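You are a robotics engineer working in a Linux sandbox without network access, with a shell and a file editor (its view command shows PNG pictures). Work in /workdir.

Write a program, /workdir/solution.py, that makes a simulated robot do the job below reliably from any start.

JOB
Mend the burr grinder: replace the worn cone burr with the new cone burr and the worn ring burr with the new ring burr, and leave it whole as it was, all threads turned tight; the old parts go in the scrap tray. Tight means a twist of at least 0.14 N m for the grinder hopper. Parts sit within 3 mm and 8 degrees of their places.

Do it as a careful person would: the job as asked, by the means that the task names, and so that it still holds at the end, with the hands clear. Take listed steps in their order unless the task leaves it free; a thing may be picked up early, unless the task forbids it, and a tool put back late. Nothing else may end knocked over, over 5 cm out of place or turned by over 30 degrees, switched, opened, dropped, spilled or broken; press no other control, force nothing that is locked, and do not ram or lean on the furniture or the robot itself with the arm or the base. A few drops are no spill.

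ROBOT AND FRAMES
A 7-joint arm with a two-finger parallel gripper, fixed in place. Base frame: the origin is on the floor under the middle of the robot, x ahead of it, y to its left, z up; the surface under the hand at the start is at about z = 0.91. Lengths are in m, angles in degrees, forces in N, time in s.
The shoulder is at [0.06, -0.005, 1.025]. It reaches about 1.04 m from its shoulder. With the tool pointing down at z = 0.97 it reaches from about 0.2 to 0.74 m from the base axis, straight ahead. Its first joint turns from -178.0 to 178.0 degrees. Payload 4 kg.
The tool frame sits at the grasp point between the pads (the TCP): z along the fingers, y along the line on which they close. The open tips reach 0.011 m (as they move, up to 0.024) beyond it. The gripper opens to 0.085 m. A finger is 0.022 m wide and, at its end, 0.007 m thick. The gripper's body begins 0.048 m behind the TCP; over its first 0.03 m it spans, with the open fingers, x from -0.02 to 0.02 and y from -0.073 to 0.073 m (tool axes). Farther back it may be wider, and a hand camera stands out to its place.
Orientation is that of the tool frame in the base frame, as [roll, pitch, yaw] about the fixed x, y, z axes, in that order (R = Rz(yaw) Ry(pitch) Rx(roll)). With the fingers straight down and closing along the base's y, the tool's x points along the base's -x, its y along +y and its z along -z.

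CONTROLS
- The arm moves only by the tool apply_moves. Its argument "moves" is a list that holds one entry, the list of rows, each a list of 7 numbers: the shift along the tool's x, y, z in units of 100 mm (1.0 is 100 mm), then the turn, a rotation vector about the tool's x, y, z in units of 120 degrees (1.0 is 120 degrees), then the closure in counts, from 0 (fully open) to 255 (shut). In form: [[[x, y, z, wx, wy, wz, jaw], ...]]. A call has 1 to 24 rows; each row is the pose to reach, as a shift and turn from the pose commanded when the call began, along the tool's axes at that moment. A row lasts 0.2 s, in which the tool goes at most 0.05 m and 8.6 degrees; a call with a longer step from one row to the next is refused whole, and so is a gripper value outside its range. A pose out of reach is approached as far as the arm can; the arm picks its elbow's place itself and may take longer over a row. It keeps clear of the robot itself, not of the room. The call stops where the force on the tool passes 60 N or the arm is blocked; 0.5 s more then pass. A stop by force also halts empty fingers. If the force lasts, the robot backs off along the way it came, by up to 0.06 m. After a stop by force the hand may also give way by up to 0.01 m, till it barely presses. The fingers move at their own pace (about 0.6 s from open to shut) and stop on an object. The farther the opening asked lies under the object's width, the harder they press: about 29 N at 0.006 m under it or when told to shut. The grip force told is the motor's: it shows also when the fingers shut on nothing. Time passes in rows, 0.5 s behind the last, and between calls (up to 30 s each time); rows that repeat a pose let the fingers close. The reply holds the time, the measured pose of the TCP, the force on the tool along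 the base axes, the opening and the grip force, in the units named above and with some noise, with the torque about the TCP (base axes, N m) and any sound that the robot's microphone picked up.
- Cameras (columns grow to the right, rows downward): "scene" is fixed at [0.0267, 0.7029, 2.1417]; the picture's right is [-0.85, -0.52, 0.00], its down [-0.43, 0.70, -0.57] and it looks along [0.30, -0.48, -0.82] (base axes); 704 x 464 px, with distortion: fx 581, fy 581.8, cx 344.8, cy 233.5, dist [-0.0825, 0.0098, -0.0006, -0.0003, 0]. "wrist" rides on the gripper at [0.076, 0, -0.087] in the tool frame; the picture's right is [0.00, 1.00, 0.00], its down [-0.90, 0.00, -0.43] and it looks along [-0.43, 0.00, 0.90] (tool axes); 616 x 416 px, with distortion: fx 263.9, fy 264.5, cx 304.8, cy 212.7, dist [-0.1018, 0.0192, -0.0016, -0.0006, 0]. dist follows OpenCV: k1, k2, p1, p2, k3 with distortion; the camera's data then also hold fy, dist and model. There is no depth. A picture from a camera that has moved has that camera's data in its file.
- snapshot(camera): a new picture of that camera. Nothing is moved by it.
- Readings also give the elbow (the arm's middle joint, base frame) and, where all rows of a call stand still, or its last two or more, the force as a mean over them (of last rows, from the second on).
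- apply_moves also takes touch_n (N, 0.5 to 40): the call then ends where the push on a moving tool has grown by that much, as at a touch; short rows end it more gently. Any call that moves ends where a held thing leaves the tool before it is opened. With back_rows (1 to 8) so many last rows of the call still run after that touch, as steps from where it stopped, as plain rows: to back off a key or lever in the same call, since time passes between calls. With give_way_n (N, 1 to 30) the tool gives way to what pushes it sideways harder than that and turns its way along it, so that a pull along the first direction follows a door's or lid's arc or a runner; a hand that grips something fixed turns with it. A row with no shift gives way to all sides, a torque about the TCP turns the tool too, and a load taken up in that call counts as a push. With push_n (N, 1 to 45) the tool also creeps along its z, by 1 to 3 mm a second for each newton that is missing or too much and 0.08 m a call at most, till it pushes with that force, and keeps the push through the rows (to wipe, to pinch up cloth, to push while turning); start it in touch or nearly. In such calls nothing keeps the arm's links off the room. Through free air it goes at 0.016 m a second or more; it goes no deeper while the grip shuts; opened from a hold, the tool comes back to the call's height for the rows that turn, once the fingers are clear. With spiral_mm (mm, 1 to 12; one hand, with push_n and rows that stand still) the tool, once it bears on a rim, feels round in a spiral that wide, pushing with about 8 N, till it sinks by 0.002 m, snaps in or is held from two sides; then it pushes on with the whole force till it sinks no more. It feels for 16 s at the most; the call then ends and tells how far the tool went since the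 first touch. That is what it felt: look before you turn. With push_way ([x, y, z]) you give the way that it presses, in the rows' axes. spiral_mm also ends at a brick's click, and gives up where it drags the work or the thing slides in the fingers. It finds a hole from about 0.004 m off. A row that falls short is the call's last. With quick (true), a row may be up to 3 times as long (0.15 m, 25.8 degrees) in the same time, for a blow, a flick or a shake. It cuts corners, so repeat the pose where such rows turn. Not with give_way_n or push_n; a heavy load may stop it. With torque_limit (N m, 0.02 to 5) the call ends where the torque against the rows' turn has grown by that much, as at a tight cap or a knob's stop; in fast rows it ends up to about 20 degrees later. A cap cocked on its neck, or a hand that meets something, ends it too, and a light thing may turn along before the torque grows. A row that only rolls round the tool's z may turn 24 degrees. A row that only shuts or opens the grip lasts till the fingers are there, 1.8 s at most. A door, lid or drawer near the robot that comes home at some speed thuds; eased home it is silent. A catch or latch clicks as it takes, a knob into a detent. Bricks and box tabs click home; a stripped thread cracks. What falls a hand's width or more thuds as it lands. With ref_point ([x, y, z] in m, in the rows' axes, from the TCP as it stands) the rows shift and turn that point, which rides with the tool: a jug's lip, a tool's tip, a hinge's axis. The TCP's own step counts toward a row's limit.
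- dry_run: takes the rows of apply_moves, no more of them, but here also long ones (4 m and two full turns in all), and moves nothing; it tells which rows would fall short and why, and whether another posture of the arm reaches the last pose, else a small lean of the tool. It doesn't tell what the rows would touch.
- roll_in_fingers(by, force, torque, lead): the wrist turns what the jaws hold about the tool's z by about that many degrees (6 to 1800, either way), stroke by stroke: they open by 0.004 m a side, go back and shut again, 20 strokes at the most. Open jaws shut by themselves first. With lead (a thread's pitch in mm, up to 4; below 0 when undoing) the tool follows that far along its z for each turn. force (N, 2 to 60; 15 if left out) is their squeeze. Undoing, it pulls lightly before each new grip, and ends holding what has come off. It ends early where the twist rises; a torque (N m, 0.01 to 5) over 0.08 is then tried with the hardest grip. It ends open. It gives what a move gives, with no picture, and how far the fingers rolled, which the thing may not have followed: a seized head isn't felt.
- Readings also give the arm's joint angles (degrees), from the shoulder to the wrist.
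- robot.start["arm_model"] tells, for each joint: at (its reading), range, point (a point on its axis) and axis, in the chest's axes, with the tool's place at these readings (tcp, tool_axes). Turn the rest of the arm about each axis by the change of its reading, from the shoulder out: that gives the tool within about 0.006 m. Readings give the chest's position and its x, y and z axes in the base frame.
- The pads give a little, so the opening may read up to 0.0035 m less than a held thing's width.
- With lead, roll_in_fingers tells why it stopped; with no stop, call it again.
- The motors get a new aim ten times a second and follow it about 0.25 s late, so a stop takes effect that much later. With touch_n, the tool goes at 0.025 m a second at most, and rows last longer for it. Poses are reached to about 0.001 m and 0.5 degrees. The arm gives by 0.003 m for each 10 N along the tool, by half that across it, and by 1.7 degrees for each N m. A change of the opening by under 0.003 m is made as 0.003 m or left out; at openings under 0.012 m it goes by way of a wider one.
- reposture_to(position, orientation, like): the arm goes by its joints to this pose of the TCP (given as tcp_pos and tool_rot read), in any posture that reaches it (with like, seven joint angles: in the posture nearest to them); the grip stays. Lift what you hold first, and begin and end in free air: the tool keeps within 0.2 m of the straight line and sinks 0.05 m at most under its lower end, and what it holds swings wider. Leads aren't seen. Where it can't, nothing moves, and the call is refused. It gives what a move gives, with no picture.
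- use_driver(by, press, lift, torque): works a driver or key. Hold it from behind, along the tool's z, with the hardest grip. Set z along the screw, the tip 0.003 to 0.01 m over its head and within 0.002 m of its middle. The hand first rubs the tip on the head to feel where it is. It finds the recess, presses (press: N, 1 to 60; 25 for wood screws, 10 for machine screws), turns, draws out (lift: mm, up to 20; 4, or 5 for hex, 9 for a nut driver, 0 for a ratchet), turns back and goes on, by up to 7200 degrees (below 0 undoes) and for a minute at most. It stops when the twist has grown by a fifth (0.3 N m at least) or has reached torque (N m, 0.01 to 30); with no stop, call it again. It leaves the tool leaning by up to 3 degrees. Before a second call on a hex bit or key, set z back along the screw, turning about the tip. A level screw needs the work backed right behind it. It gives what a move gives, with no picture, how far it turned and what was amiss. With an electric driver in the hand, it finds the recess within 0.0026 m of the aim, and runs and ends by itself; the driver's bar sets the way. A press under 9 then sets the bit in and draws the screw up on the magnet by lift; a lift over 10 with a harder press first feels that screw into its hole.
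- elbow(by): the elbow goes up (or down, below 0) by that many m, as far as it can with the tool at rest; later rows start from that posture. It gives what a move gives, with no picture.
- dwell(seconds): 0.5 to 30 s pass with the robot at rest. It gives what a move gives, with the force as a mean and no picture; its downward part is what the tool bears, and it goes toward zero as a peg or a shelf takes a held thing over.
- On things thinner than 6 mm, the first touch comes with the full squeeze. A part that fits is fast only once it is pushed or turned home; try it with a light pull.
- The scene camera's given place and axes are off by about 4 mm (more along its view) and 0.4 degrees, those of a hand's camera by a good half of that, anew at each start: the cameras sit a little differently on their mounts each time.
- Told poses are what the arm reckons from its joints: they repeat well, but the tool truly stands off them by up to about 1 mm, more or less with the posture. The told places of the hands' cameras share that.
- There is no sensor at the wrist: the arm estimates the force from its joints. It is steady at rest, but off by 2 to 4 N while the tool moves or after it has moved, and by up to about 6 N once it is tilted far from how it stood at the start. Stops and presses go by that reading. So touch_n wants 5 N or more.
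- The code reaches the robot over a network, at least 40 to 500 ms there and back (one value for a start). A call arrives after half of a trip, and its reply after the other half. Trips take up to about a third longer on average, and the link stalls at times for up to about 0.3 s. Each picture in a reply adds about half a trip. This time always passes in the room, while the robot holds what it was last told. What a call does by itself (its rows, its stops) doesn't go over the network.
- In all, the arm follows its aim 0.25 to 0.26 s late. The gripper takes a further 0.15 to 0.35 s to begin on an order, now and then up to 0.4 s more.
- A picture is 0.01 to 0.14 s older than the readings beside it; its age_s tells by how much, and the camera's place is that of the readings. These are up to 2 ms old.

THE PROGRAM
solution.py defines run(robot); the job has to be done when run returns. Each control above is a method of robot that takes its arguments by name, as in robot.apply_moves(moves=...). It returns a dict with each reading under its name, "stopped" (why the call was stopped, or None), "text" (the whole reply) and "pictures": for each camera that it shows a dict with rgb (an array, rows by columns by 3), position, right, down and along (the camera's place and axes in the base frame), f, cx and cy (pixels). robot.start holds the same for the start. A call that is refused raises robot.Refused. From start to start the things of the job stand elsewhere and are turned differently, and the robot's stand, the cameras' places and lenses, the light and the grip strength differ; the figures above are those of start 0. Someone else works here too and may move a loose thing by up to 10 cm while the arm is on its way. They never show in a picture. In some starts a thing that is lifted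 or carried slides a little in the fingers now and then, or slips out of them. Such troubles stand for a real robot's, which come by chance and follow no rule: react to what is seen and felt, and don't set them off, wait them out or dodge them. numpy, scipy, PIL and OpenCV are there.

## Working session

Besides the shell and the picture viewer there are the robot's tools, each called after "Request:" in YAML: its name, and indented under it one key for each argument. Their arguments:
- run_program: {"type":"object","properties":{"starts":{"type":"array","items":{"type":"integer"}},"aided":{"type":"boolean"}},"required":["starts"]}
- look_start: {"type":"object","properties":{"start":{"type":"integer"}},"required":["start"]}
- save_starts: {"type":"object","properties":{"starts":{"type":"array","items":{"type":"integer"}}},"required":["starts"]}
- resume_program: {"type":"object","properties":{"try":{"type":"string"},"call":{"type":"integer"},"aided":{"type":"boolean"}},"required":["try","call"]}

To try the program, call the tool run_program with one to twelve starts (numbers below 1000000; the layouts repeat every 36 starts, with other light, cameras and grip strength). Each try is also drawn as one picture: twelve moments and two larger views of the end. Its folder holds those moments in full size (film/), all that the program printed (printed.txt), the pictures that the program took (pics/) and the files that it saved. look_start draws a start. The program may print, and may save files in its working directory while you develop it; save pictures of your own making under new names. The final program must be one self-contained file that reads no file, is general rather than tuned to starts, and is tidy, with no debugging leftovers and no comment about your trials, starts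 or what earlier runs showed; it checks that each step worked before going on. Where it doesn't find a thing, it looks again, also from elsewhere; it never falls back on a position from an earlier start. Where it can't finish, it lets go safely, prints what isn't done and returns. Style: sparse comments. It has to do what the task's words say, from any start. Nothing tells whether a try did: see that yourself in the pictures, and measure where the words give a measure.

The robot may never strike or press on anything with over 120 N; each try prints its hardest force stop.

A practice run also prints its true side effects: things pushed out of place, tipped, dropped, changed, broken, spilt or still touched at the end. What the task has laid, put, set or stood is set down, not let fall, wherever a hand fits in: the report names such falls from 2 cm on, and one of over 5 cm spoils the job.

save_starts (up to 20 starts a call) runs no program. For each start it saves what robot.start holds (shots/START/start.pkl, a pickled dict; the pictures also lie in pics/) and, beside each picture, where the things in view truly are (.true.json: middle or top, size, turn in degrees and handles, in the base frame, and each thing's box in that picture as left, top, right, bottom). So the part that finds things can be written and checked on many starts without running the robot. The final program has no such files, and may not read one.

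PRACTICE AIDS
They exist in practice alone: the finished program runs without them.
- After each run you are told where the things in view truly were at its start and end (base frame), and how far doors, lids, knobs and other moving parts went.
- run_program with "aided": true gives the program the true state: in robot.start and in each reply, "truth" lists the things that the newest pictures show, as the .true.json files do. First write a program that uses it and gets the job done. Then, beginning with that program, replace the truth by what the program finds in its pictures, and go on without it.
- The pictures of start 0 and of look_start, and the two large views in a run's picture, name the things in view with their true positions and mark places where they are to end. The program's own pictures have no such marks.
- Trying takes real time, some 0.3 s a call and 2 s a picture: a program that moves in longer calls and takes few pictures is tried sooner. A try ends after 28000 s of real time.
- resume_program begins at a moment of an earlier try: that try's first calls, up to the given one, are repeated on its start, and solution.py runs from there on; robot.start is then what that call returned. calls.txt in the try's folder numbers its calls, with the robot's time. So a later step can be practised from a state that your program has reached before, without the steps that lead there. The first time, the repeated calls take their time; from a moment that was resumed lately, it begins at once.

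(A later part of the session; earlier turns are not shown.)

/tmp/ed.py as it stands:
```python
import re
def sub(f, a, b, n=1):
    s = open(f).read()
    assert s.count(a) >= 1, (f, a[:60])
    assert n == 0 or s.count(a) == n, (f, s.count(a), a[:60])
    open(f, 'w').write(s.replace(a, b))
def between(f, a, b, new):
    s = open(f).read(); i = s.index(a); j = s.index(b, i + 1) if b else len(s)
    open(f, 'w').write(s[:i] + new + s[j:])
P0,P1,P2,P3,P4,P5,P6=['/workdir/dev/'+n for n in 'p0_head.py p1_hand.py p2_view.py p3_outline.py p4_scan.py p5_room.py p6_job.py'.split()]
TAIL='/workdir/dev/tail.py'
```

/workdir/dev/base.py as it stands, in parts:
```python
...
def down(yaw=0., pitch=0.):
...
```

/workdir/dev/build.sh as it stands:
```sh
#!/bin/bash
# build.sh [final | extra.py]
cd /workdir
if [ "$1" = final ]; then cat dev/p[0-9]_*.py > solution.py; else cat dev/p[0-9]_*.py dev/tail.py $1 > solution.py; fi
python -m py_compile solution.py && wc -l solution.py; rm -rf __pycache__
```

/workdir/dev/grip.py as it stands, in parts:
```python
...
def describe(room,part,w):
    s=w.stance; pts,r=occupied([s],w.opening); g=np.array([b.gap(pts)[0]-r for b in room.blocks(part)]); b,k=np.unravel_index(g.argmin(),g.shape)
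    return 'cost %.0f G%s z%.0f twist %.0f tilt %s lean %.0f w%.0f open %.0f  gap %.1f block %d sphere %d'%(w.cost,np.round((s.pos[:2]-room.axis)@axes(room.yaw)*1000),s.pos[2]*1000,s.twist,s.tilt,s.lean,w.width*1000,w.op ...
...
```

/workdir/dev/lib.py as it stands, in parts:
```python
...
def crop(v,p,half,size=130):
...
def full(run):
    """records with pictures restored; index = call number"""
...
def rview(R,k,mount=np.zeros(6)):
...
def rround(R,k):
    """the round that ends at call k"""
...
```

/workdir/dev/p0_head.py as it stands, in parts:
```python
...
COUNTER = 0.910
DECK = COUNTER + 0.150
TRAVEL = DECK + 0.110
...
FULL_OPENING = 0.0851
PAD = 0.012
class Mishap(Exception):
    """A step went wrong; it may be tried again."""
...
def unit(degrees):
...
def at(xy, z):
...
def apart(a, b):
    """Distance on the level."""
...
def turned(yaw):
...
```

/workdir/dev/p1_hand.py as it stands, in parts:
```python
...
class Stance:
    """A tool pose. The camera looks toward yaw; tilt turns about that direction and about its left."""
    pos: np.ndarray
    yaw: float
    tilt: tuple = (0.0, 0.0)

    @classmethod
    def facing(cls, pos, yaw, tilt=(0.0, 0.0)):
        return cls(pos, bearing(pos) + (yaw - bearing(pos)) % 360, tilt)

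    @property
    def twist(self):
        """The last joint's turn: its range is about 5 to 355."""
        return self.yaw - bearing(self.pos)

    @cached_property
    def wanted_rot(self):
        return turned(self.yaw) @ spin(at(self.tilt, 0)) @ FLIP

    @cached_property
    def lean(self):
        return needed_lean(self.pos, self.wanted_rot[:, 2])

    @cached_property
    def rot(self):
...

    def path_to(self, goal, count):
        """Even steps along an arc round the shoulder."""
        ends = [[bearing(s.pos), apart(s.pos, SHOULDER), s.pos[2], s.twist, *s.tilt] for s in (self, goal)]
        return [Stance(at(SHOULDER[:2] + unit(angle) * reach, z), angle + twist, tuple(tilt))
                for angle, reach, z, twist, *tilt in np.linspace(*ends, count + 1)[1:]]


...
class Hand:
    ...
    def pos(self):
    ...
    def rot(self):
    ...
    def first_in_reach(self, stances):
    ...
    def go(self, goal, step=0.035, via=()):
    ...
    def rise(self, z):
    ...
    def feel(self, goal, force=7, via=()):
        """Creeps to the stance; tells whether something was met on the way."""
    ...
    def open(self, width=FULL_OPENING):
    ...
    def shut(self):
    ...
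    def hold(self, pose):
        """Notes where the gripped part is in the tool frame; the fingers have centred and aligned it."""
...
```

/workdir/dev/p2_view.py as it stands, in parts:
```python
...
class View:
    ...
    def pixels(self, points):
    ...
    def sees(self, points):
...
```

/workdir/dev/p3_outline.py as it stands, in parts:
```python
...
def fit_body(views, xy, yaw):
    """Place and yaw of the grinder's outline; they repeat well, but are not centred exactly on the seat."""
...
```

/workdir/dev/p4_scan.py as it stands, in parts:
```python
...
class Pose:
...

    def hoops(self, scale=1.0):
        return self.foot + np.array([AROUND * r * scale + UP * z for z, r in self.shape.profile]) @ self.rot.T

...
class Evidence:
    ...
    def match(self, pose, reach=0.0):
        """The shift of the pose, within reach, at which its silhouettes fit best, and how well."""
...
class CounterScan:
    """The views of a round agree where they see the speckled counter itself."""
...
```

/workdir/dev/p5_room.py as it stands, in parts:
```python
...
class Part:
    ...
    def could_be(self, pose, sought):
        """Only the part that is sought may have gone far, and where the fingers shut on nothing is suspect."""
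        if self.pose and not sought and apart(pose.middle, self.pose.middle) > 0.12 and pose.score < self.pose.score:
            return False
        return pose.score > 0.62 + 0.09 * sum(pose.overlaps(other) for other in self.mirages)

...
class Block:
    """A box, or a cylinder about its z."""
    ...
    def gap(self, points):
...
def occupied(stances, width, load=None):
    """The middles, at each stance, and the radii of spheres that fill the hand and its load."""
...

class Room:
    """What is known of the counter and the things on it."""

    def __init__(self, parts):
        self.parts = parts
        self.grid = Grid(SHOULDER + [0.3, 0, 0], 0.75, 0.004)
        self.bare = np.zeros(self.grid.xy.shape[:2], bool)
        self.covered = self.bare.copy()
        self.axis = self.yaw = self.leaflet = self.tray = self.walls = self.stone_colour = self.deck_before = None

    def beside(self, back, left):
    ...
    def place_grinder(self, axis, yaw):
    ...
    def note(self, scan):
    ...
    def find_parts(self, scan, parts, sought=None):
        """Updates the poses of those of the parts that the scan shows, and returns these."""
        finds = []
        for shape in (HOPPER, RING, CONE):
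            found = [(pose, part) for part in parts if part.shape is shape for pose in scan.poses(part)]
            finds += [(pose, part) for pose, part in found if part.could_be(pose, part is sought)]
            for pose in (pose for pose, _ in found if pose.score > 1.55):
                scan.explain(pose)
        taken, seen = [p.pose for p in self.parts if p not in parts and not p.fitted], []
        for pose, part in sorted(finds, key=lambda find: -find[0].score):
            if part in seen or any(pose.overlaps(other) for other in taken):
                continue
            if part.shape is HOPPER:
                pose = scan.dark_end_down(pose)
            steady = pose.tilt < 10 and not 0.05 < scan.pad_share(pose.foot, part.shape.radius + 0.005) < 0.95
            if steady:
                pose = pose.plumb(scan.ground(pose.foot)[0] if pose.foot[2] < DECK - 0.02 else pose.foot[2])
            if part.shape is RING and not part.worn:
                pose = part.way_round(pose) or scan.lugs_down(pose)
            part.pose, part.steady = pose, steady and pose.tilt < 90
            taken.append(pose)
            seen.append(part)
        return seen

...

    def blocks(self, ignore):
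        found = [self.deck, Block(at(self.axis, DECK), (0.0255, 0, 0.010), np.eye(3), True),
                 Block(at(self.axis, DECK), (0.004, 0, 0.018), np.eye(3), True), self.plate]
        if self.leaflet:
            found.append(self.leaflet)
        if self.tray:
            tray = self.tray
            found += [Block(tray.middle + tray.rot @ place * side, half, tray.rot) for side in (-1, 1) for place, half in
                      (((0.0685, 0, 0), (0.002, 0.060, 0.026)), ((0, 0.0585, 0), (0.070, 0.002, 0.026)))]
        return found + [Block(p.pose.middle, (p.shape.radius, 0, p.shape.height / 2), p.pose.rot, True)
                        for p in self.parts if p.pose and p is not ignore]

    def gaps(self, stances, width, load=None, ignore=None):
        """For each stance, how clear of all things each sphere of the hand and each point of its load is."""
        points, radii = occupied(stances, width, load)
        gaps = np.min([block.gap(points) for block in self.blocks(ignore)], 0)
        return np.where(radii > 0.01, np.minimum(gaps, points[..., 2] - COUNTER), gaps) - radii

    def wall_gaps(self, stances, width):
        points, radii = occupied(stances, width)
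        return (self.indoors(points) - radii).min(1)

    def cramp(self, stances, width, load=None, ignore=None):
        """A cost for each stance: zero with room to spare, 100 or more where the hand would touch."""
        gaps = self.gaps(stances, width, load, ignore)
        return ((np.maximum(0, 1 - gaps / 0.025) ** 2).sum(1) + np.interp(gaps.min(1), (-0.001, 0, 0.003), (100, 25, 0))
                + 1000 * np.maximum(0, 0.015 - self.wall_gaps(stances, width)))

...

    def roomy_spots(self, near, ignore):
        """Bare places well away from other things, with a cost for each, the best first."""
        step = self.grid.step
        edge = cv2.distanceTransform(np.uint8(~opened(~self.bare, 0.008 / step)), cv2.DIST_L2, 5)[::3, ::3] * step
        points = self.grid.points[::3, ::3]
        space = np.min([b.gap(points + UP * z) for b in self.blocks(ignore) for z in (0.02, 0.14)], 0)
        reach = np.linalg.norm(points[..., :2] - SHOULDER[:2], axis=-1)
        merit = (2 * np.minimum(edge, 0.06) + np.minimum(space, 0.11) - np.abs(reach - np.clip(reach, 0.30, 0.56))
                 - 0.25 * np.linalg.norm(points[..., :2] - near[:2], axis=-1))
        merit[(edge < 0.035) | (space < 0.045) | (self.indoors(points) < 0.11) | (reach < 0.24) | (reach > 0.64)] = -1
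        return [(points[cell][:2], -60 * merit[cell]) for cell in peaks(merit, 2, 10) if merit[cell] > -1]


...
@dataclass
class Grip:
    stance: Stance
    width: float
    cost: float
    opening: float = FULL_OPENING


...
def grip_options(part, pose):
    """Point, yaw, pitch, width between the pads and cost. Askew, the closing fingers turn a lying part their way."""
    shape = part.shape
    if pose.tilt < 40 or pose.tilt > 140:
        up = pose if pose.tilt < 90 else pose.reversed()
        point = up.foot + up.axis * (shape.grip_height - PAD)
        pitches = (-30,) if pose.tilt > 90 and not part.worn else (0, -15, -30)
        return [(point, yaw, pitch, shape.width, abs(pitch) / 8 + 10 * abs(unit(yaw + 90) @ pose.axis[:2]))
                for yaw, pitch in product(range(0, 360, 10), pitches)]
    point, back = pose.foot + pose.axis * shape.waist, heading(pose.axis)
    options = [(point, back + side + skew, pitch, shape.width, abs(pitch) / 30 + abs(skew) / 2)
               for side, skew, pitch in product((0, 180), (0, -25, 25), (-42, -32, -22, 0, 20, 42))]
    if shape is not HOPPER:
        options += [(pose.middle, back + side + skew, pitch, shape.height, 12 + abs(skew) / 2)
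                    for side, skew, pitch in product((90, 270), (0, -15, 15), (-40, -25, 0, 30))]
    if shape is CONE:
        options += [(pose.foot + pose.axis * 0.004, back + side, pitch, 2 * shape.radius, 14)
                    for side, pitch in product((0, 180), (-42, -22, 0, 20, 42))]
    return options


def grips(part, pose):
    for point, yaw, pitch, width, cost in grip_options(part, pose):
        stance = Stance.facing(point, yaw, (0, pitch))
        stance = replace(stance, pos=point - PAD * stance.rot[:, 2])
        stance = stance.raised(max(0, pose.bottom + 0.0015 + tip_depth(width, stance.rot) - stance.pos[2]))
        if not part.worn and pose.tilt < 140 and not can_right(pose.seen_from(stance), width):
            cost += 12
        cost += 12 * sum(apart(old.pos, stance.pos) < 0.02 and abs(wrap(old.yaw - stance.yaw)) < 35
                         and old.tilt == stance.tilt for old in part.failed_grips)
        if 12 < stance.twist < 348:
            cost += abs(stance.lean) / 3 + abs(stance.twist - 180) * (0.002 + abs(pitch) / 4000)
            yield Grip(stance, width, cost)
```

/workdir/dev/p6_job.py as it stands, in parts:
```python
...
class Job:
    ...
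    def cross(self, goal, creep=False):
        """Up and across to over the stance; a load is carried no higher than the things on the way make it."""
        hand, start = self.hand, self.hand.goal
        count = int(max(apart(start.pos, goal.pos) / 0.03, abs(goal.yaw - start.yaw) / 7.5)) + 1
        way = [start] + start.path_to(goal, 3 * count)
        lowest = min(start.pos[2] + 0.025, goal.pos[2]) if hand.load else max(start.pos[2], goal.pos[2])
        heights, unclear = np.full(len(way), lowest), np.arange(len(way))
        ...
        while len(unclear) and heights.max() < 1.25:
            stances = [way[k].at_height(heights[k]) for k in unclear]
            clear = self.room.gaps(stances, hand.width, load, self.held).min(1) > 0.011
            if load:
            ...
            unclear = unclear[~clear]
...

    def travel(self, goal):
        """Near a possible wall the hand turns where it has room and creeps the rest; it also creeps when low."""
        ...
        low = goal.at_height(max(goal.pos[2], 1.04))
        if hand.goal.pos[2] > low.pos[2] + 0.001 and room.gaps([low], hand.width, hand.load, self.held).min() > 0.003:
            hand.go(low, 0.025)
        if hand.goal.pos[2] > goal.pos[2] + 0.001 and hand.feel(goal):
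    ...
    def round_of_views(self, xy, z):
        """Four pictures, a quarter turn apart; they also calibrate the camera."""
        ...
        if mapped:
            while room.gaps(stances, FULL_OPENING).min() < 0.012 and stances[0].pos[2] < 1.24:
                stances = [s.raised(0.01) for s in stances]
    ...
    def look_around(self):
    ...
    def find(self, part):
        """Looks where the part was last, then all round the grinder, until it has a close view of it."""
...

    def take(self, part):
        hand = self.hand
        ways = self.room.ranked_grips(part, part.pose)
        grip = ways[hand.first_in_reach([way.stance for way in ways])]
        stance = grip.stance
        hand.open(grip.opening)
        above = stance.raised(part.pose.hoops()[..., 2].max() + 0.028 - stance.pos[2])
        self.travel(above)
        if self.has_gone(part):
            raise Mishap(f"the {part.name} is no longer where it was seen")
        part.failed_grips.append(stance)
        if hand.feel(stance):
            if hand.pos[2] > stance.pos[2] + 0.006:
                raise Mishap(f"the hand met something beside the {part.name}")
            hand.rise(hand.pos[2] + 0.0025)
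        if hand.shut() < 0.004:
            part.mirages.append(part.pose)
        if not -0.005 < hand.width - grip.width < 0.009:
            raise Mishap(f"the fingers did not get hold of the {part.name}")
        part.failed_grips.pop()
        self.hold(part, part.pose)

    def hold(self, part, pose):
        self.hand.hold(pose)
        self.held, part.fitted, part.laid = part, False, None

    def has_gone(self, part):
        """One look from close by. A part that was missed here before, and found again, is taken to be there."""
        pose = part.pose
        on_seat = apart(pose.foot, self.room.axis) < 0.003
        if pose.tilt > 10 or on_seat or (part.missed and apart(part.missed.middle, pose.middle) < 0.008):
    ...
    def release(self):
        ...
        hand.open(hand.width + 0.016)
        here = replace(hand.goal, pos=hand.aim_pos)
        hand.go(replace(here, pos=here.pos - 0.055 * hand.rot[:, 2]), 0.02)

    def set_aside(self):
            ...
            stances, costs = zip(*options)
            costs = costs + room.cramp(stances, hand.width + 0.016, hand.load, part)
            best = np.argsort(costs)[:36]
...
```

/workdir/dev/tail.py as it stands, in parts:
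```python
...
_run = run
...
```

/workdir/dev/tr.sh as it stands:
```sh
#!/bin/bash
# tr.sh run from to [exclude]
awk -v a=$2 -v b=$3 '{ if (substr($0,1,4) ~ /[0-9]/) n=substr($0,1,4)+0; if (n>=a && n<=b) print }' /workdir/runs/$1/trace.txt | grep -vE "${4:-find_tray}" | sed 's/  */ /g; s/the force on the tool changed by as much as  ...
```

```bash
cd /workdir; export OMP_NUM_THREADS=1 OPENBLAS_NUM_THREADS=1; dev/tr.sh 031_start226 66 170 'find_tray|elbow' 200; (python dev/cases.py 031 >/dev/null 2>&1 &) ; cat > /tmp/a.py <<'E'
exec(open('/workdir/dev/lib.py').read())
import re
ims=[]
run='031_start226'; R=full(run)
ks=[int(m[1]) for l in open(f'/workdir/runs/{run}/trace.txt') if (m:=re.match(r'\s*(\d+)\s+\S+\s+survey:',l))]
print(ks)
for k in [k for k in ks if k>70][:2]:
    kk=[i for i in range(k+1) if R[i][0]=='snapshot'][-4:]
    ims.append(np.hstack([crop(rview(R,i),(0.555,0.027,0.954),0.10,330) for i in kk]))
    print([t for i in kk for n,t in rview(R,i).truth.items() if 'worn cone' in n][:1])
cv2.imwrite('/workdir/v/a.png',np.vstack(ims))
E
python /tmp/a.py
```

```text
 67 183.4 centre_seat: [549.9, 99.5] yaw -0.1 err [-0.6, -0.5] -0.1
 67 183.4 take worn ring burr
 70 190.4 cross: G[0.1, 0.3] z1128.0 twist 179  w68.1 wall 114 j1 12 j3 1
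 73 194.7 take: G[-0.1, 0.4] z1093.3 twist 179 tilt [0, 0] w43.3 lean 0.0 load [0.0, 0.0, 33.3]
 75 200.4 cross: G[-9.2, -128.0] z996.6 twist 80  w43.3 wall 143 j1 14 j3 27
 76 200.4 tray_under: True
 77 203.8 . {'touch_n': 6} row 12: the force on the tool changed by as much as was asked; t [540.4, -28.0, 949.7] 
 77 203.8 lower: True G[-9.3, -127.5] z949.7 twist 80  w43.3 miss 2.4
 79 206.3 scrap worn cone burr 
 79 206.3 take worn cone burr
 83 213.5 cross: G[-0.3, 0.1] z1142.0 twist 179  w37.7 wall 114 j1 12 j3 2
 86 217.6 take: G[-0.3, 0.4] z1110.3 twist 179 tilt [0, 0] w13.7 lean 0.0 load [0.2, 0.0, 50.3]
 88 221.4 . {} row 10: the held thing left the tool; the commanded pose is now [548.9, -15.9, 1049.7] 
 88 221.4 !! SOUND thud
 88 221.4 !! Mishap in cross: a part slipped out of the fingers
 88 221.4 recover
 90 224.4 scrap worn cone burr 
 90 224.4 find worn cone burr
 92 228.9 cross: G[-0.7, -115.7] z1170.0 twist 45  w85.1 wall 149 j1 14 j3 32
 99 239.0 survey: at G[-0.8, -115.7] z1170 
 hopper [342.7, 102.0, 949.0] tilt 0>0 sc 1.63 steady err [-0.3, -1.0, 0.0] true tilt 0 yaw 35.0
 worn cone burr [554.1, 26.2, 951.7] tilt 19>83 sc 1.22 err [-0.9, -0.8, -2.3] true tilt 23 yaw -142.0
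 100 248.9 cross: G[4.2, -72.3] z1169.5 twist 315  w85.1 wall 194 j1 -8 j3 -23
 108 260.2 survey: at G[4.1, -72.9] z1104 
 hopper [343.6, 102.3, 949.0] tilt 0>0 sc 1.57 steady err [0.6, -0.7, 0.0] true tilt 0 yaw 35.0
 worn cone burr [554.5, 26.3, 952.3] tilt 21>83 sc 1.51 err [-0.5, -0.7, -1.7] true tilt 23 yaw -142.0
 108 260.2 take worn cone burr
 111 277.3 cross: G[6.0, -73.4] z1104.4 twist 87 tilt [0.0, -30.0] w38.1 wall 126 j1 -4 j3 20
 112 279.7 . {'touch_n': 7} row 8:  [555.7, 25.4, 1076.9] 
 112 279.7 !! Mishap in take: the hand met something on its way down
 112 279.7 recover
 113 281.2 scrap worn cone burr 
 113 281.2 find worn cone burr
 115 285.4 cross: G[-0.1, -0.1] z1169.7 twist 45  w85.1 wall 189 j1 25 j3 29
 122 295.3 survey: at G[-0.0, 0.5] z1170 
 new ring burr [606.6, 238.4, 923.0] tilt 0>0 sc 1.81 steady err [-1.4, -1.6, 0.0] true tilt 0 yaw -13.0
 new cone burr [463.7, 235.0, 936.9] tilt 4>-18 sc 1.05 err [-0.3, -2.0, 0.9] true tilt 0 yaw -145.0
 worn cone burr [553.3, 23.2, 940.3] tilt 18>77 sc 0.88 err [-1.7, -3.8, -13.7] true tilt 23 yaw -142.0
 123 316.0 cross: G[3.1, -76.5] z1169.9 twist 315  w85.1 wall 195 j1 -8 j3 -23
 131 327.3 survey: at G[3.5, -76.1] z1105 
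 hopper [344.7, 101.4, 949.0] tilt 0>0 sc 1.58 steady err [1.7, -1.6, 0.0] true tilt 0 yaw 35.0
 worn cone burr [554.2, 26.2, 952.7] tilt 21>85 sc 1.54 err [-0.8, -0.8, -1.3] true tilt 23 yaw -142.0
 131 327.3 take worn cone burr
 134 342.8 cross: G[4.9, -73.3] z1105.2 twist 87 tilt [0.0, -30.0] w38.5 wall 126 j1 -3 j3 20
 135 345.1 . {'touch_n': 7} row 8:  [555.2, 25.3, 1076.7] 
 135 345.1 !! Mishap in take: the hand met something on its way down
 135 345.1 recover
 136 346.6 scrap worn cone burr 
 136 346.6 find worn cone burr
 138 350.9 cross: G[0.4, 0.6] z1169.6 twist 45  w85.1 wall 189 j1 25 j3 29
 145 361.1 survey: at G[0.1, 0.4] z1170 
 new ring burr [606.5, 238.4, 923.0] tilt 0>0 sc 1.81 steady err [-1.5, -1.6, 0.0] true tilt 0 yaw -13.0
 new cone burr [463.6, 234.9, 936.9] tilt 4>-16 sc 1.03 err [-0.4, -2.1, 0.9] true tilt 0 yaw -145.0
 worn cone burr [555.3, 19.6, 932.0] tilt 0>0 sc 0.83 steady err [0.3, -7.4, -22.0] true tilt 23 yaw -142.0
 146 378.3 cross: G[5.4, -80.2] z1170.0 twist 315  w85.1 wall 195 j1 -8 j3 -22
 154 389.6 survey: at G[5.2, -80.1] z1105 
 worn cone burr [554.2, 26.2, 952.9] tilt 21>82 sc 1.67 err [-0.8, -0.8, -1.1] true tilt 23 yaw -142.0
 hopper [344.7, 101.5, 949.0] tilt 0>0 sc 1.57 steady err [1.7, -1.5, 0.0] true tilt 0 yaw 35.0
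 154 389.6 take worn cone burr
 157 406.5 cross: G[4.9, -73.7] z1104.7 twist 87 tilt [0.0, -30.0] w37.7 wall 126 j1 -4 j3 20
 158 408.8 . {'touch_n': 7} row 8:  [554.8, 25.0, 1076.9] 
 158 408.8 !! Mishap in take: the hand met something on its way down
 158 408.8 recover
 159 410.3 scrap worn cone burr 
 159 410.3 find worn cone burr
 161 414.7 cross: G[0.1, -0.0] z1169.5 twist 45  w85.1 wall 191 j1 25 j3 29
 168 424.6 survey: at G[0.3, 0.2] z1170 
 new ring burr [606.4, 238.2, 923.0] tilt 0>0 sc 1.81 steady err [-1.6, -1.8, 0.0] true tilt 0 yaw -13.0
 new cone burr [463.8, 234.8, 936.8] tilt 4>-12 sc 1.01 err [-0.2, -2.2, 0.8] true tilt 0 yaw -145.0
 worn cone burr [554.2, 20.5, 932.0] tilt 0>0 sc 0.87 steady err [-0.8, -6.5, -22.0] true tilt 23 yaw -143.0
 169 445.1 cross: G[3.4, -79.2] z1169.6 twist 315  w85.1 wall 196 j1 -8 j3 -23
[22, 30, 99, 108, 122, 131, 145, 154, 168, 177, 191, 200, 214, 223, 237, 246, 260, 269, 283, 292, 306, 315, 329, 338]
[{'name': 'worn cone burr', 'centre': [0.555, 0.027, 0.954], 'size': [0.024, 0.028, 0.044], 'yaw': -142.0, 'tilt': 23, 'foot_top_z': [0.927, 0.982]}]
[{'name': 'worn cone burr', 'centre': [0.555, 0.027, 0.954], 'size': [0.024, 0.028, 0.044], 'yaw': -142.0, 'tilt': 23, 'foot_top_z': [0.927, 0.982]}]
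```

View /workdir/v/a.png

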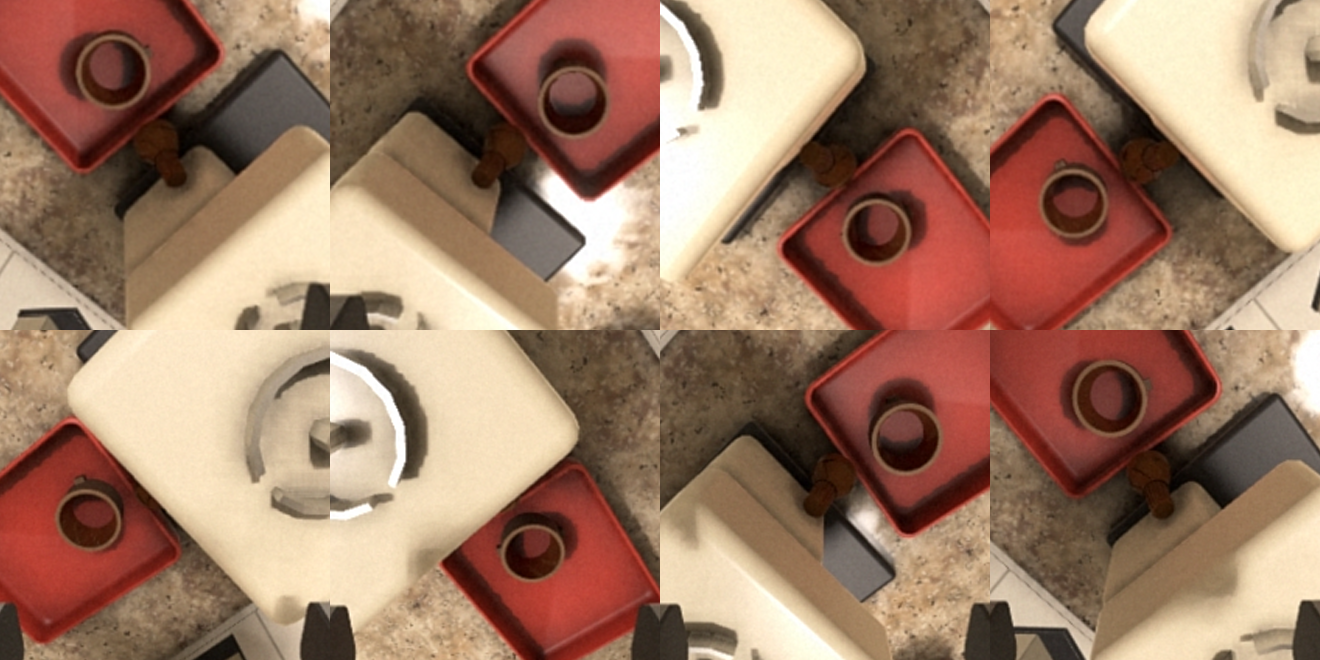

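```bash
cd /workdir; export OMP_NUM_THREADS=1 OPENBLAS_NUM_THREADS=1; cat > /tmp/a.py <<'E'
exec(open('/workdir/dev/lib.py').read())
run='031_start226'; R=full(run); ax=np.array([0.5505,0.1]); ims=[]
def P(b,l,z): return np.array([ax[0]+b,ax[1]+l,COUNTER+z])
for k in (22,30,108):
    for v in rround(R,k):
        d=v.pos[:2]-ax
        if np.linalg.norm(d)<0.14 or not v.sees(P(0,0,0.05)): continue
        img=v.rgb[:,:,::-1].clip(0,255).astype(np.uint8).copy(); img=np.uint8(255*(img/255.)**0.6)
        u=v.pixels(P(0,0,0.06)); s=3.0; size=440
        M=np.array([[s,0,size/2-s*u[0]],[0,s,size/2-s*u[1]]]); im=cv2.warpAffine(img,M,(size,size),flags=cv2.INTER_CUBIC)
        def L(a,b,c):
            pts=v.pixels(np.linspace(a,b,8))*s+M[:,2]; cv2.polylines(im,[np.int32(pts)],False,c,1)
        for (b0,b1,h,z0,z1,c) in ((-0.0625,0.0625,0.058,0.10,0.15,(0,0,255)),(0.0,0.06,0.05,0.012,0.10,(0,255,0))):
            for z in (z0,): 
                for a,b in (((b0,-h),(b1,-h)),((b0,h),(b1,h)),((b0,-h),(b0,h))): L(P(*a,z),P(*b,z),c)
            for a in ((b0,-h),(b0,h)): L(P(*a,z0),P(*a,z1),c)
        ims.append(im)
print(len(ims)); ims=(ims+ims)[:6]
cv2.imwrite('/workdir/v/a.png',np.vstack([np.hstack(ims[:3]),np.hstack(ims[3:])]))
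E
python /tmp/a.py
```

```text
4
```

View /workdir/v/a.png

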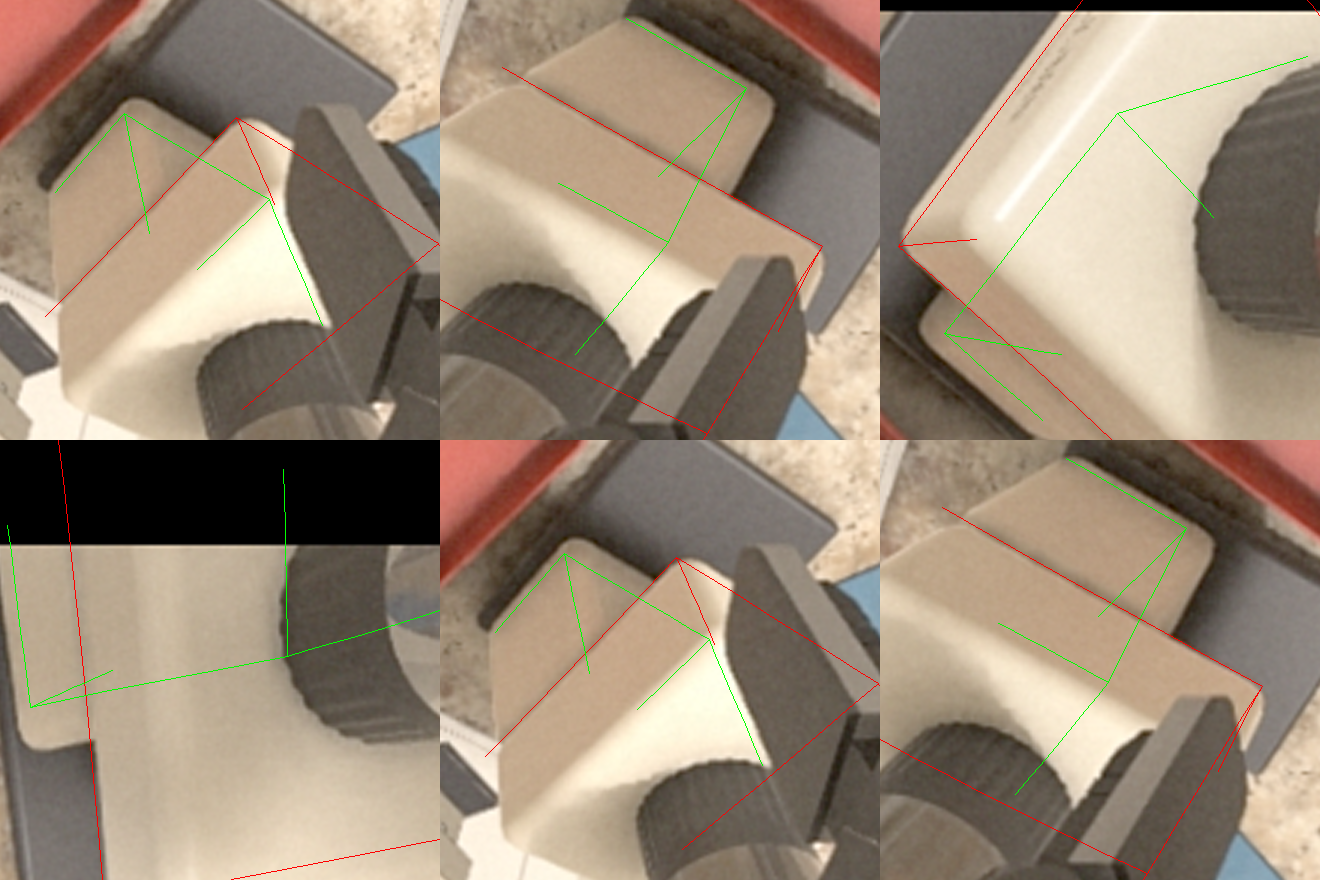

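```bash
cd /workdir; export OMP_NUM_THREADS=1 OPENBLAS_NUM_THREADS=1; cat > /tmp/e.py <<'E'
exec(open('/tmp/ed.py').read())
sub(P1,'''    def path_to(self, goal, count):''','''    def backed(self, by):
        return replace(self, pos=self.pos - by * self.rot[:, 2])

    def path_to(self, goal, count):''')
sub(P5,'''    @property
    def plate(self):''','''    @property
    def column(self):
        return Block(at(self.beside(0.0235, 0), COUNTER + 0.05), (0.039, 0.052, 0.05), turned(self.yaw))

    @property
    def plate(self):''')
between(P5,'    def blocks(self, ignore):','        if self.leaflet:','''    def blocks(self, ignore=None, hollow=False):
        """All obstacles. Unless hollow, the grinder counts as solid from its deck down."""
        found = [self.head, self.column] if hollow else [self.deck]
        found += [self.plate, Block(at(self.axis, DECK), (0.0255, 0, 0.010), np.eye(3), True),
                  Block(at(self.axis, DECK), (0.004, 0, 0.018), np.eye(3), True)]
''')
between(P5,'    def gaps(self, stances','    def wall_gaps','')
sub(P5,'''class Room:
''','''def gaps(blocks, stances, width, load=None):
    """For each stance, how clear of the blocks each sphere of the hand and each point of its load is."""
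    points, radii = occupied(stances, width, load)
    nearest = np.min([block.gap(points) for block in blocks], 0)
    return np.where(radii > 0.01, np.minimum(nearest, points[..., 2] - COUNTER), nearest) - radii


class Room:
''')
between(P5,'    def cramp(self, stances','    def roomy_spots','''    def cramp(self, blocks, stances, width, load=None):
        """A cost for each stance: zero with room to spare, 100 or more where the hand would touch."""
        room = gaps(blocks, stances, width, load)
        return ((np.maximum(0, 1 - room / 0.025) ** 2).sum(1) + np.interp(room.min(1), (-0.001, 0, 0.003), (100, 25, 0))
                + 1000 * np.maximum(0, 0.015 - self.wall_gaps(stances, width)))

    def ranked_grips(self, part, pose):
        """The ways to take the part, the best first. Nothing else may come between the closing fingers."""
        ways, options = list(grips(part, pose)), []
        solid, hollow = self.blocks(part), self.blocks(part, hollow=True)
        for width in {way.width for way in ways}:
            alike = [way for way in ways if way.width == width]
            stances, entries = [way.stance for way in alike], [way.entry for way in alike]
            pinches = gaps(hollow, stances, width).min(1) < -0.001
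            for spare, extra in ((0.013, 15), (0.024, 0)):
                opening = min(width + spare, FULL_OPENING)
                costs = np.maximum(self.cramp(hollow, stances, opening), self.cramp(solid, entries, opening))
                options += [replace(way, cost=way.cost + cost + extra, opening=opening)
                            for way, cost in zip(alike, costs + 100 * pinches)]
                pinches |= gaps(hollow, stances, opening).min(1) < -0.001
        return sorted(options, key=lambda way: way.cost)

''')
sub(P5,'''class Grip:
    stance: Stance
''','''class Grip:
    """From the entry the hand goes along its fingers to the stance."""
    entry: Stance
    stance: Stance
''')
sub(P5,'''            yield Grip(stance, width, cost)''','''            slant = np.radians(abs(pitch))
            entry = stance.backed((pose.top + 0.028 - stance.pos[2]) / np.cos(slant) + 0.05 * np.sin(slant))
            yield Grip(entry, stance, width, cost)''')
between(P5,'''        pitches = (-30,) if''','''    point, back = pose.foot''','''        pitches = (-30, -40) if pose.tilt > 90 and not part.worn else (0, -15, -30, -40)
        return [(point - at(unit(yaw), 0) * 0.006 * (pitch < -35), yaw, pitch, shape.width,
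                 pitch ** 2 / 200 + 10 * abs(unit(yaw + 90) @ pose.axis[:2]))
                for yaw, pitch in product(range(0, 360, 10), pitches)]
''')
sub(P5,'pitch ** 2 / 200 + 10','(pitch / 22) ** 4 + 2 * (pitch < 0) + 10')
sub(P4,'''    def hoops(self, scale=1.0):''','''    @property
    def top(self):
        return self.hoops()[..., 2].max()

    def hoops(self, scale=1.0):''')
sub(P6,'''self.room.gaps(stances, hand.width, load, self.held).min(1)''','''gaps(self.room.blocks(self.held), stances, hand.width, load).min(1)''')
between(P6,'''        if hand.goal.pos[2] > low.pos[2] + 0.001 and''','''            hand.go(low, 0.025)''','''        clear = gaps(room.blocks(self.held), [low], hand.width, hand.load).min() > 0.003
        if clear and hand.goal.pos[2] > low.pos[2] + 0.001:
''')
sub(P6,'room.gaps(stances, FULL_OPENING).min()','gaps(room.blocks(), stances, FULL_OPENING).min()')
sub(P6,'room.cramp(stances, hand.width + 0.016, hand.load, part)','room.cramp(room.blocks(part), stances, hand.width + 0.016, hand.load)',2)
between(P6,'    def take(self, part):','    def hold(self, part, pose):','''    def take(self, part):
        hand, room = self.hand, self.room
        ways = room.ranked_grips(part, part.pose)
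        grip = ways[hand.first_in_reach([way.stance for way in ways])]
        part.failed_grips.append(grip.stance)
        hand.open(grip.opening)
        self.travel(grip.entry)
        if self.has_gone(part):
            raise Mishap(f"the {part.name} is no longer where it was seen")
        if not self.close_on(part, grip):
            hand.open(grip.opening)
            hand.go(grip.entry, 0.02)
            raise Mishap(f"the fingers did not get hold of the {part.name}")
        part.failed_grips.pop()
        self.hold(part, part.pose)
        if part.pose.top < DECK and gaps([room.deck], [grip.stance], hand.width, hand.load).min() < 0.003:
            hand.go(grip.entry, 0.02)

    def close_on(self, part, grip):
        hand = self.hand
        if hand.feel(grip.stance):
            short = np.linalg.norm(hand.pos - grip.stance.pos)
            if short > 0.0065:
                return False
            hand.go(grip.stance.backed(short + 0.0025), 0.02)
        if hand.shut() < 0.004:
            part.mirages.append(part.pose)
        return -0.005 < hand.width - grip.width < 0.009

''')
sub(P6,'''        here = replace(hand.goal, pos=hand.aim_pos)
        hand.go(replace(here, pos=here.pos - 0.055 * hand.rot[:, 2]), 0.02)''','''        hand.go(replace(hand.goal, pos=hand.aim_pos).backed(0.055), 0.02)''')
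sub(P5,'''        stance = Stance.facing(point, yaw, (0, pitch))
        stance = replace(stance, pos=point - PAD * stance.rot[:, 2])
''','''        stance = Stance.facing(point, yaw, (0, pitch)).backed(PAD)
''')
E
python /tmp/e.py; sed -i 's/room.blocks(part)\]/room.blocks(part,True)]/' dev/grip.py; grep -n "\.gaps(\|\.cramp(" dev/*.py; ls dev/cases | grep 031 | tr '\n' ' '; python dev/grip.py 031_226:108:wc 030_89:138:wc 030_94:223:nc 030_94:99:wr
```

```text
dev/p5_room.py:238:                costs = np.maximum(self.cramp(hollow, stances, opening), self.cramp(solid, entries, opening))
dev/p6_job.py:288:            costs = costs + room.cramp(room.blocks(part), stances, hand.width + 0.016, hand.load)
dev/p6_job.py:375:        stance = stances[np.argmin(room.cramp(room.blocks(part), stances, hand.width + 0.016, hand.load))]
031_start216.pkl 031_start217.pkl 031_start218.pkl 031_start219.pkl 031_start220.pkl 031_start221.pkl 031_start222.pkl 031_start223.pkl 031_start224.pkl 031_start225.pkl 031_start226.pkl 031_start227.pkl 031_226:108:wc G [  2. -73.] axis 84 yaw 0.5 axis [0.55 0.1 ] {'scrap tray': ([0.538, -0.059, 0.924], [0.14, 0.12, 0.028], -96.0), 'grinder leaflet': ([0.78, 0.073, 1.043], [0.42, 0.193, 0.265], -91.0)}
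   cost 17 G[  3. -80.] z973 twist 88 tilt (0, -40) lean 0 w14 open 38  gap 7.0 block 1 sphere 0
   cost 17 G[  0. -80.] z973 twist 78 tilt (0, -40) lean 0 w14 open 38  gap 3.5 block 1 sphere 2
   cost 18 G[  5. -80.] z973 twist 98 tilt (0, -40) lean 0 w14 open 38  gap 3.0 block 1 sphere 0
   cost 28 G[  3. -73.] z974 twist 87 tilt (0, -30) lean 0 w14 open 38  gap 1.2 block 1 sphere 0
   cost 32 G[  3. -80.] z973 twist 88 tilt (0, -40) lean 0 w14 open 27  gap 6.3 block 1 sphere 2
   cost 32 G[  0. -80.] z973 twist 78 tilt (0, -40) lean 0 w14 open 27  gap 3.3 block 1 sphere 2
030_89:138:wc G [ 36. -82.] axis 178 yaw 0.5 axis [ 0.5 -0. ] {'scrap tray': ([0.435, -0.18, 0.924], [0.14, 0.12, 0.028], -97.0), 'grinder leaflet': ([0.727, -0.125, 1.043], [0.42, 0.193, 0.265], -92.0)}
   cost 15 G[ 35. -87.] z937 twist 99 tilt (0, -25) lean 0 w44 open 68  gap 8.3 block 2 sphere 2
   cost 15 G[ 35. -89.] z936 twist 99 tilt (0, -40) lean 0 w44 open 68  gap 7.6 block 6 sphere 18
   cost 24 G[ 37. -87.] z937 twist 114 tilt (0, -25) lean 0 w44 open 68  gap 4.7 block 2 sphere 0
   cost 30 G[ 35. -87.] z937 twist 99 tilt (0, -25) lean 0 w44 open 57  gap 6.4 block 2 sphere 2
   cost 31 G[ 35. -89.] z936 twist 99 tilt (0, -40) lean 0 w44 open 57  gap 6.1 block 6 sphere 18
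   cost 37 G[ 34. -87.] z937 twist 84 tilt (0, -25) lean 0 w44 open 68  gap 1.4 block 2 sphere 2
030_94:223:nc G [-112.   49.] axis -29 yaw 0.5 axis [0.45 0.1 ] {'scrap tray': ([0.381, -0.084, 0.924], [0.14, 0.12, 0.028], 12.0), 'grinder leaflet': ([0.641, 0.131, 1.043], [0.42, 0.193, 0.265], -93.0)}
   cost 27 G[-135.   61.] z936 twist 120 tilt (0, 42) lean 0 w24 open 48  gap 19.0 block 2 sphere 8
   cost 27 G[-132.   59.] z937 twist 120 tilt (0, 20) lean 0 w24 open 48  gap 9.1 block 0 sphere 22
   cost 27 G[-132.   60.] z938 twist 300 tilt (0, -22) lean 0 w24 open 48  gap 18.5 block 2 sphere 2
   cost 27 G[-128.   57.] z935 twist 301 tilt (0, 0) lean 0 w24 open 48  gap 4.0 block 0 sphere 28
   cost 28 G[-135.   61.] z936 twist 300 tilt (0, -42) lean 0 w24 open 48  gap 19.0 block 2 sphere 2
   cost 42 G[-135.   61.] z936 twist 120 tilt (0, 42) lean 0 w24 open 37  gap 17.4 block 2 sphere 8
030_94:99:wr G [-115. -153.] axis 0 yaw 0.5 axis [0.45 0.1 ] {'scrap tray': ([0.347, -0.096, 0.924], [0.14, 0.12, 0.028], -58.0), 'grinder leaflet': ([0.641, 0.131, 1.043], [0.42, 0.193, 0.265], -93.0)}
   cost 24 G[-114. -156.] z948 twist 112 tilt (0, -15) lean 0 w44 open 57  gap 2.9 block 6 sphere 2
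   cost 26 G[-113. -158.] z946 twist 122 tilt (0, -30) lean 0 w44 open 57  gap 4.0 block 9 sphere 0
   cost 28 G[-114. -156.] z948 twist 122 tilt (0, -15) lean 0 w44 open 57  gap 2.5 block 10 sphere 13
   cost 29 G[-112. -158.] z946 twist 132 tilt (0, -30) lean 0 w44 open 57  gap 2.8 block 10 sphere 13
   cost 29 G[-114. -159.] z946 twist 112 tilt (0, -30) lean 0 w44 open 57  gap 2.7 block 6 sphere 2
   cost 34 G[-118. -149.] z947 twist 331 tilt (0, -30) lean -4 w44 open 57  gap 2.4 block 10 sphere 18
```

```bash
cd /workdir; export OMP_NUM_THREADS=1 OPENBLAS_NUM_THREADS=1; cat > /tmp/e.py <<'E'
exec(open('/tmp/ed.py').read())
between(P6,'    def take(self, part):','    def hold(self, part, pose):','''    def take(self, part):
        hand = self.hand
        ways = self.room.ranked_grips(part, part.pose)
        grip = ways[hand.first_in_reach([way.stance for way in ways])]
        part.failed_grips.append(grip.stance)
        hand.open(grip.opening)
        self.travel(grip.entry)
        if self.has_gone(part):
            raise Mishap(f"the {part.name} is no longer where it was seen")
        try:
            self.close_on(part, grip)
            if part.pose.top < DECK and gaps([self.room.deck], [grip.stance], hand.width, hand.load).min() < 0.003:
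                hand.go(grip.entry, 0.02)
        except Mishap:
            hand.open(grip.opening)
            hand.go(grip.entry, 0.02)
            raise
        part.failed_grips.pop()

    def close_on(self, part, grip):
        hand = self.hand
        if hand.feel(grip.stance):
            short = np.linalg.norm(hand.pos - grip.stance.pos)
            if short > 0.0065:
                raise Mishap(f"the hand met something beside the {part.name}")
            hand.go(grip.stance.backed(short + 0.0025), 0.02)
        if hand.shut() < 0.004:
            part.mirages.append(part.pose)
        if not -0.005 < hand.width - grip.width < 0.009:
            raise Mishap(f"the fingers did not get hold of the {part.name}")
        self.hold(part, part.pose)

''')
E
python /tmp/e.py; cat > dev/x_resume.py <<'E'
# practice only: takes the job up in the middle; _AXIS, _YAW, _FROM, _TO are set after this file
def experiment(robot):
    old = Job.steps
    def steps(job):
        def setup():
            hand, room = job.hand, job.room
            hand.open(); hand.rise(TRAVEL + 0.02)
            job.hopper.fitted = False; job.worn_ring.fitted = _FROM < 3; job.worn_cone.fitted = _FROM < 4
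            job.cone.fitted = _FROM > 6; job.ring.fitted = _FROM > 8
            room.place_grinder(at(_AXIS, DECK), _YAW)
            room.note(CounterScan(job.round_of_views(room.axis, TRAVEL), room)); job.look_around()
            job.scrapped = [p for p, k in ((job.worn_ring, 3), (job.worn_cone, 4)) if _FROM > k]
            job.body = fit_body(job.round_of_views(room.axis, DECK + 0.068), room.axis, room.yaw)[0]
        return [("setup", setup)] + old(job)[_FROM:_TO]
    Job.steps = steps
    _run(robot)
E
cat > dev/res.sh <<'E'
#!/bin/bash
# res.sh x y yaw from to
cd /workdir; (cat dev/x_resume.py; echo "_AXIS,_YAW,_FROM,_TO=($1,$2),$3,$4,$5") > /tmp/xx.py; dev/build.sh /tmp/xx.py
E
chmod +x dev/res.sh; dev/res.sh 0.5502 0.1 0 4 5; sed -n '86,92p' runs/031_start226/calls.txt | cut -c1-150
```

```text
1965 solution.py
86 217.6 s apply_moves
87 218.8 s apply_moves
88 221.4 s apply_moves
89 222.7 s apply_moves
90 224.4 s apply_moves
91 225.8 s apply_moves
92 228.9 s apply_moves
```

Request:
resume_program:
  try: "031_start226"
  call: 90
  aided: true

```text
start 226: the program ran to its end; ended at 312 s after 43 calls; force stops 0; side effects: worn cone was dropped, not set down; picture: runs/032_start226/film.png
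truly, at the start (base frame, m): new cone burr middle [0.464, 0.237, 0.936], turned -145.0 degrees; new ring burr middle [0.608, 0.24, 0.923], turned -13.0 degrees; grinder hopper middle [0.55, 0.1, 1.099], turned -90.0 degrees; scrap tray top [0.538, -0.059, 0.914], turned -96.0 degrees; burr grinder middle [0.538, 0.1, 0.994], turned -90.0 degrees; scrap tray middle [0.538, -0.059, 0.924], turned -96.0 degrees; spares pad middle [0.462, 0.259, 0.912], turned -118.0 degrees; grinder leaflet middle [0.78, 0.073, 1.043], turned -91.0 degrees
truly, at the end (base frame, m): new cone burr middle [0.464, 0.237, 0.936], turned -145.0 degrees; new ring burr middle [0.608, 0.24, 0.923], turned -13.0 degrees; grinder hopper middle [0.343, 0.103, 0.949], turned 35.0 degrees; worn ring burr middle [0.541, -0.028, 0.927], turned 156.0 degrees; scrap tray top [0.538, -0.059, 0.914], turned -96.0 degrees; burr grinder middle [0.538, 0.1, 0.994], turned -90.0 degrees; grinder leaflet middle [0.78, 0.073, 1.043], turned -91.0 degrees; scrap tray middle [0.538, -0.059, 0.924], turned -96.0 degrees; spares pad middle [0.462, 0.259, 0.912], turned -118.0 degrees
~~~~~~~~~~^^^^^^^^^^^^^^^^^^^^^^^^^^^^^^^^^^^^^^^^^^^^^^^^^^^^^^^^^^^^^^^^^^^^^^^^^^^^^^^^^^
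  File "solution.py", line 1182, in find_parts
    if part in seen or any(pose.overlaps(other) for other in taken):
                       ~~~^^^^^^^^^^^^^^^^^^^^^^^^^^^^^^^^^^^^^^^^^
  File "solution.py", line 1182, in <genexpr>
    if part in seen or any(pose.overlaps(other) for other in taken):
                           ~~~~~~~~~~~~~^^^^^^^
  File "solution.py", line 720, in overlaps
    return np.linalg.norm(self.middle - other.middle) < 0.8 * (self.shape.radius + other.shape.radius)
                                        ^^^^^^^^^^^^
AttributeError: 'NoneType' object has no attribute 'middle'

43 calls !! AttributeError in survey: 'NoneType' object has no attribute 'middle'
```

```bash
cd /workdir; cat > /tmp/e.py <<'E'
exec(open('/tmp/ed.py').read())
sub(P5,'''        if self.pose and not sought and apart(pose.middle, self.pose.middle) > 0.12 and pose.score < self.pose.score:
            return False
''','''        far = self.pose and apart(pose.middle, self.pose.middle) > 0.12
        if far and not sought and pose.score < self.pose.score + 0.15:
            return False
''')
sub(P5,'key=lambda find: -find[0].score):','key=lambda find: -find[0].score - 0.2 * find[1].worn):')
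E
python /tmp/e.py; grep -A3 "survey" runs/032_start226/trace.txt | cut -c1-170 | head -20; dev/res.sh 0.5502 0.1 0 4 5
```

```text
  17  251.8   survey: at G[-90.9, -175.1] z1170 
                    new ring burr [539.4, -28.2, 927.0] tilt 0>0 sc 1.82 steady err [-68.6, -268.2, 4.0] true tilt 0 yaw -13.0
                    hopper [343.1, 101.6, 949.0] tilt 0>0 sc 1.70 steady err [0.1, -1.4, 0.0] true tilt 0 yaw 35.0
                    worn cone burr [552.9, 26.4, 952.5] tilt 18>89 sc 1.32  err [-2.1, -0.6, -1.5] true tilt 23 yaw -142.0
--
  25  278.8   survey: at G[-90.1, 160.2] z1170 
                    hopper [345.0, 103.8, 949.0] tilt 0>0 sc 1.67 steady err [2.0, 0.8, 0.0] true tilt 0 yaw 35.0
                    new cone burr [464.2, 237.4, 936.0] tilt 0>0 sc 0.99 steady err [0.2, 0.4, 0.0] true tilt 0 yaw -145.0
  25  278.8   look_around: edge G[128.8, -34.0] half 238 vs true centre [-100.9, -8.8] yaw err 1
--
  43  312.0     !! AttributeError in survey: 'NoneType' object has no attribute 'middle'
  43  312.0 Traceback (most recent call last):
  File "solution.py", line 1943, in run
    try: (globals().get('experiment') or _run)(_Proxy(robot))
--
    if part not in self.survey(xy, TRAVEL if high else 1.105, part):
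                   ~~~~~~~~~~~^^^^^^^^^^^^^^^^^^^^^^^^^^^^^^^^^^^^^
  File "solution.py", line 1903, in g
    try: r = f(self, *a, **k)
--
1966 solution.py
```

Request:
resume_program:
  try: "031_start226"
  call: 90
  aided: true

```text
start 226: the program ran to its end; ended at 372 s after 66 calls; force stops 0; side effects: none; picture: runs/033_start226/film.png
truly, at the start (base frame, m): new cone burr middle [0.464, 0.237, 0.936], turned -145.0 degrees; new ring burr middle [0.608, 0.24, 0.923], turned -13.0 degrees; grinder hopper middle [0.55, 0.1, 1.099], turned -90.0 degrees; scrap tray top [0.538, -0.059, 0.914], turned -96.0 degrees; burr grinder middle [0.538, 0.1, 0.994], turned -90.0 degrees; scrap tray middle [0.538, -0.059, 0.924], turned -96.0 degrees; spares pad middle [0.462, 0.259, 0.912], turned -118.0 degrees; grinder leaflet middle [0.78, 0.073, 1.043], turned -91.0 degrees
truly, at the end (base frame, m): new cone burr middle [0.464, 0.237, 0.936], turned -145.0 degrees; new ring burr middle [0.608, 0.24, 0.923], turned -13.0 degrees; grinder hopper middle [0.343, 0.103, 0.949], turned 35.0 degrees; worn cone burr middle [0.535, -0.089, 0.924], turned -112.0 degrees; worn ring burr middle [0.541, -0.028, 0.927], turned 156.0 degrees; scrap tray top [0.538, -0.06, 0.914], turned -96.0 degrees; scrap tray middle [0.538, -0.06, 0.924], turned -96.0 degrees; burr grinder middle [0.538, 0.1, 0.994], turned -90.0 degrees; grinder leaflet middle [0.78, 0.073, 1.043], turned -91.0 degrees; spares pad middle [0.462, 0.259, 0.912], turned -118.0 degrees
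The grinder is mended.
66 calls
```

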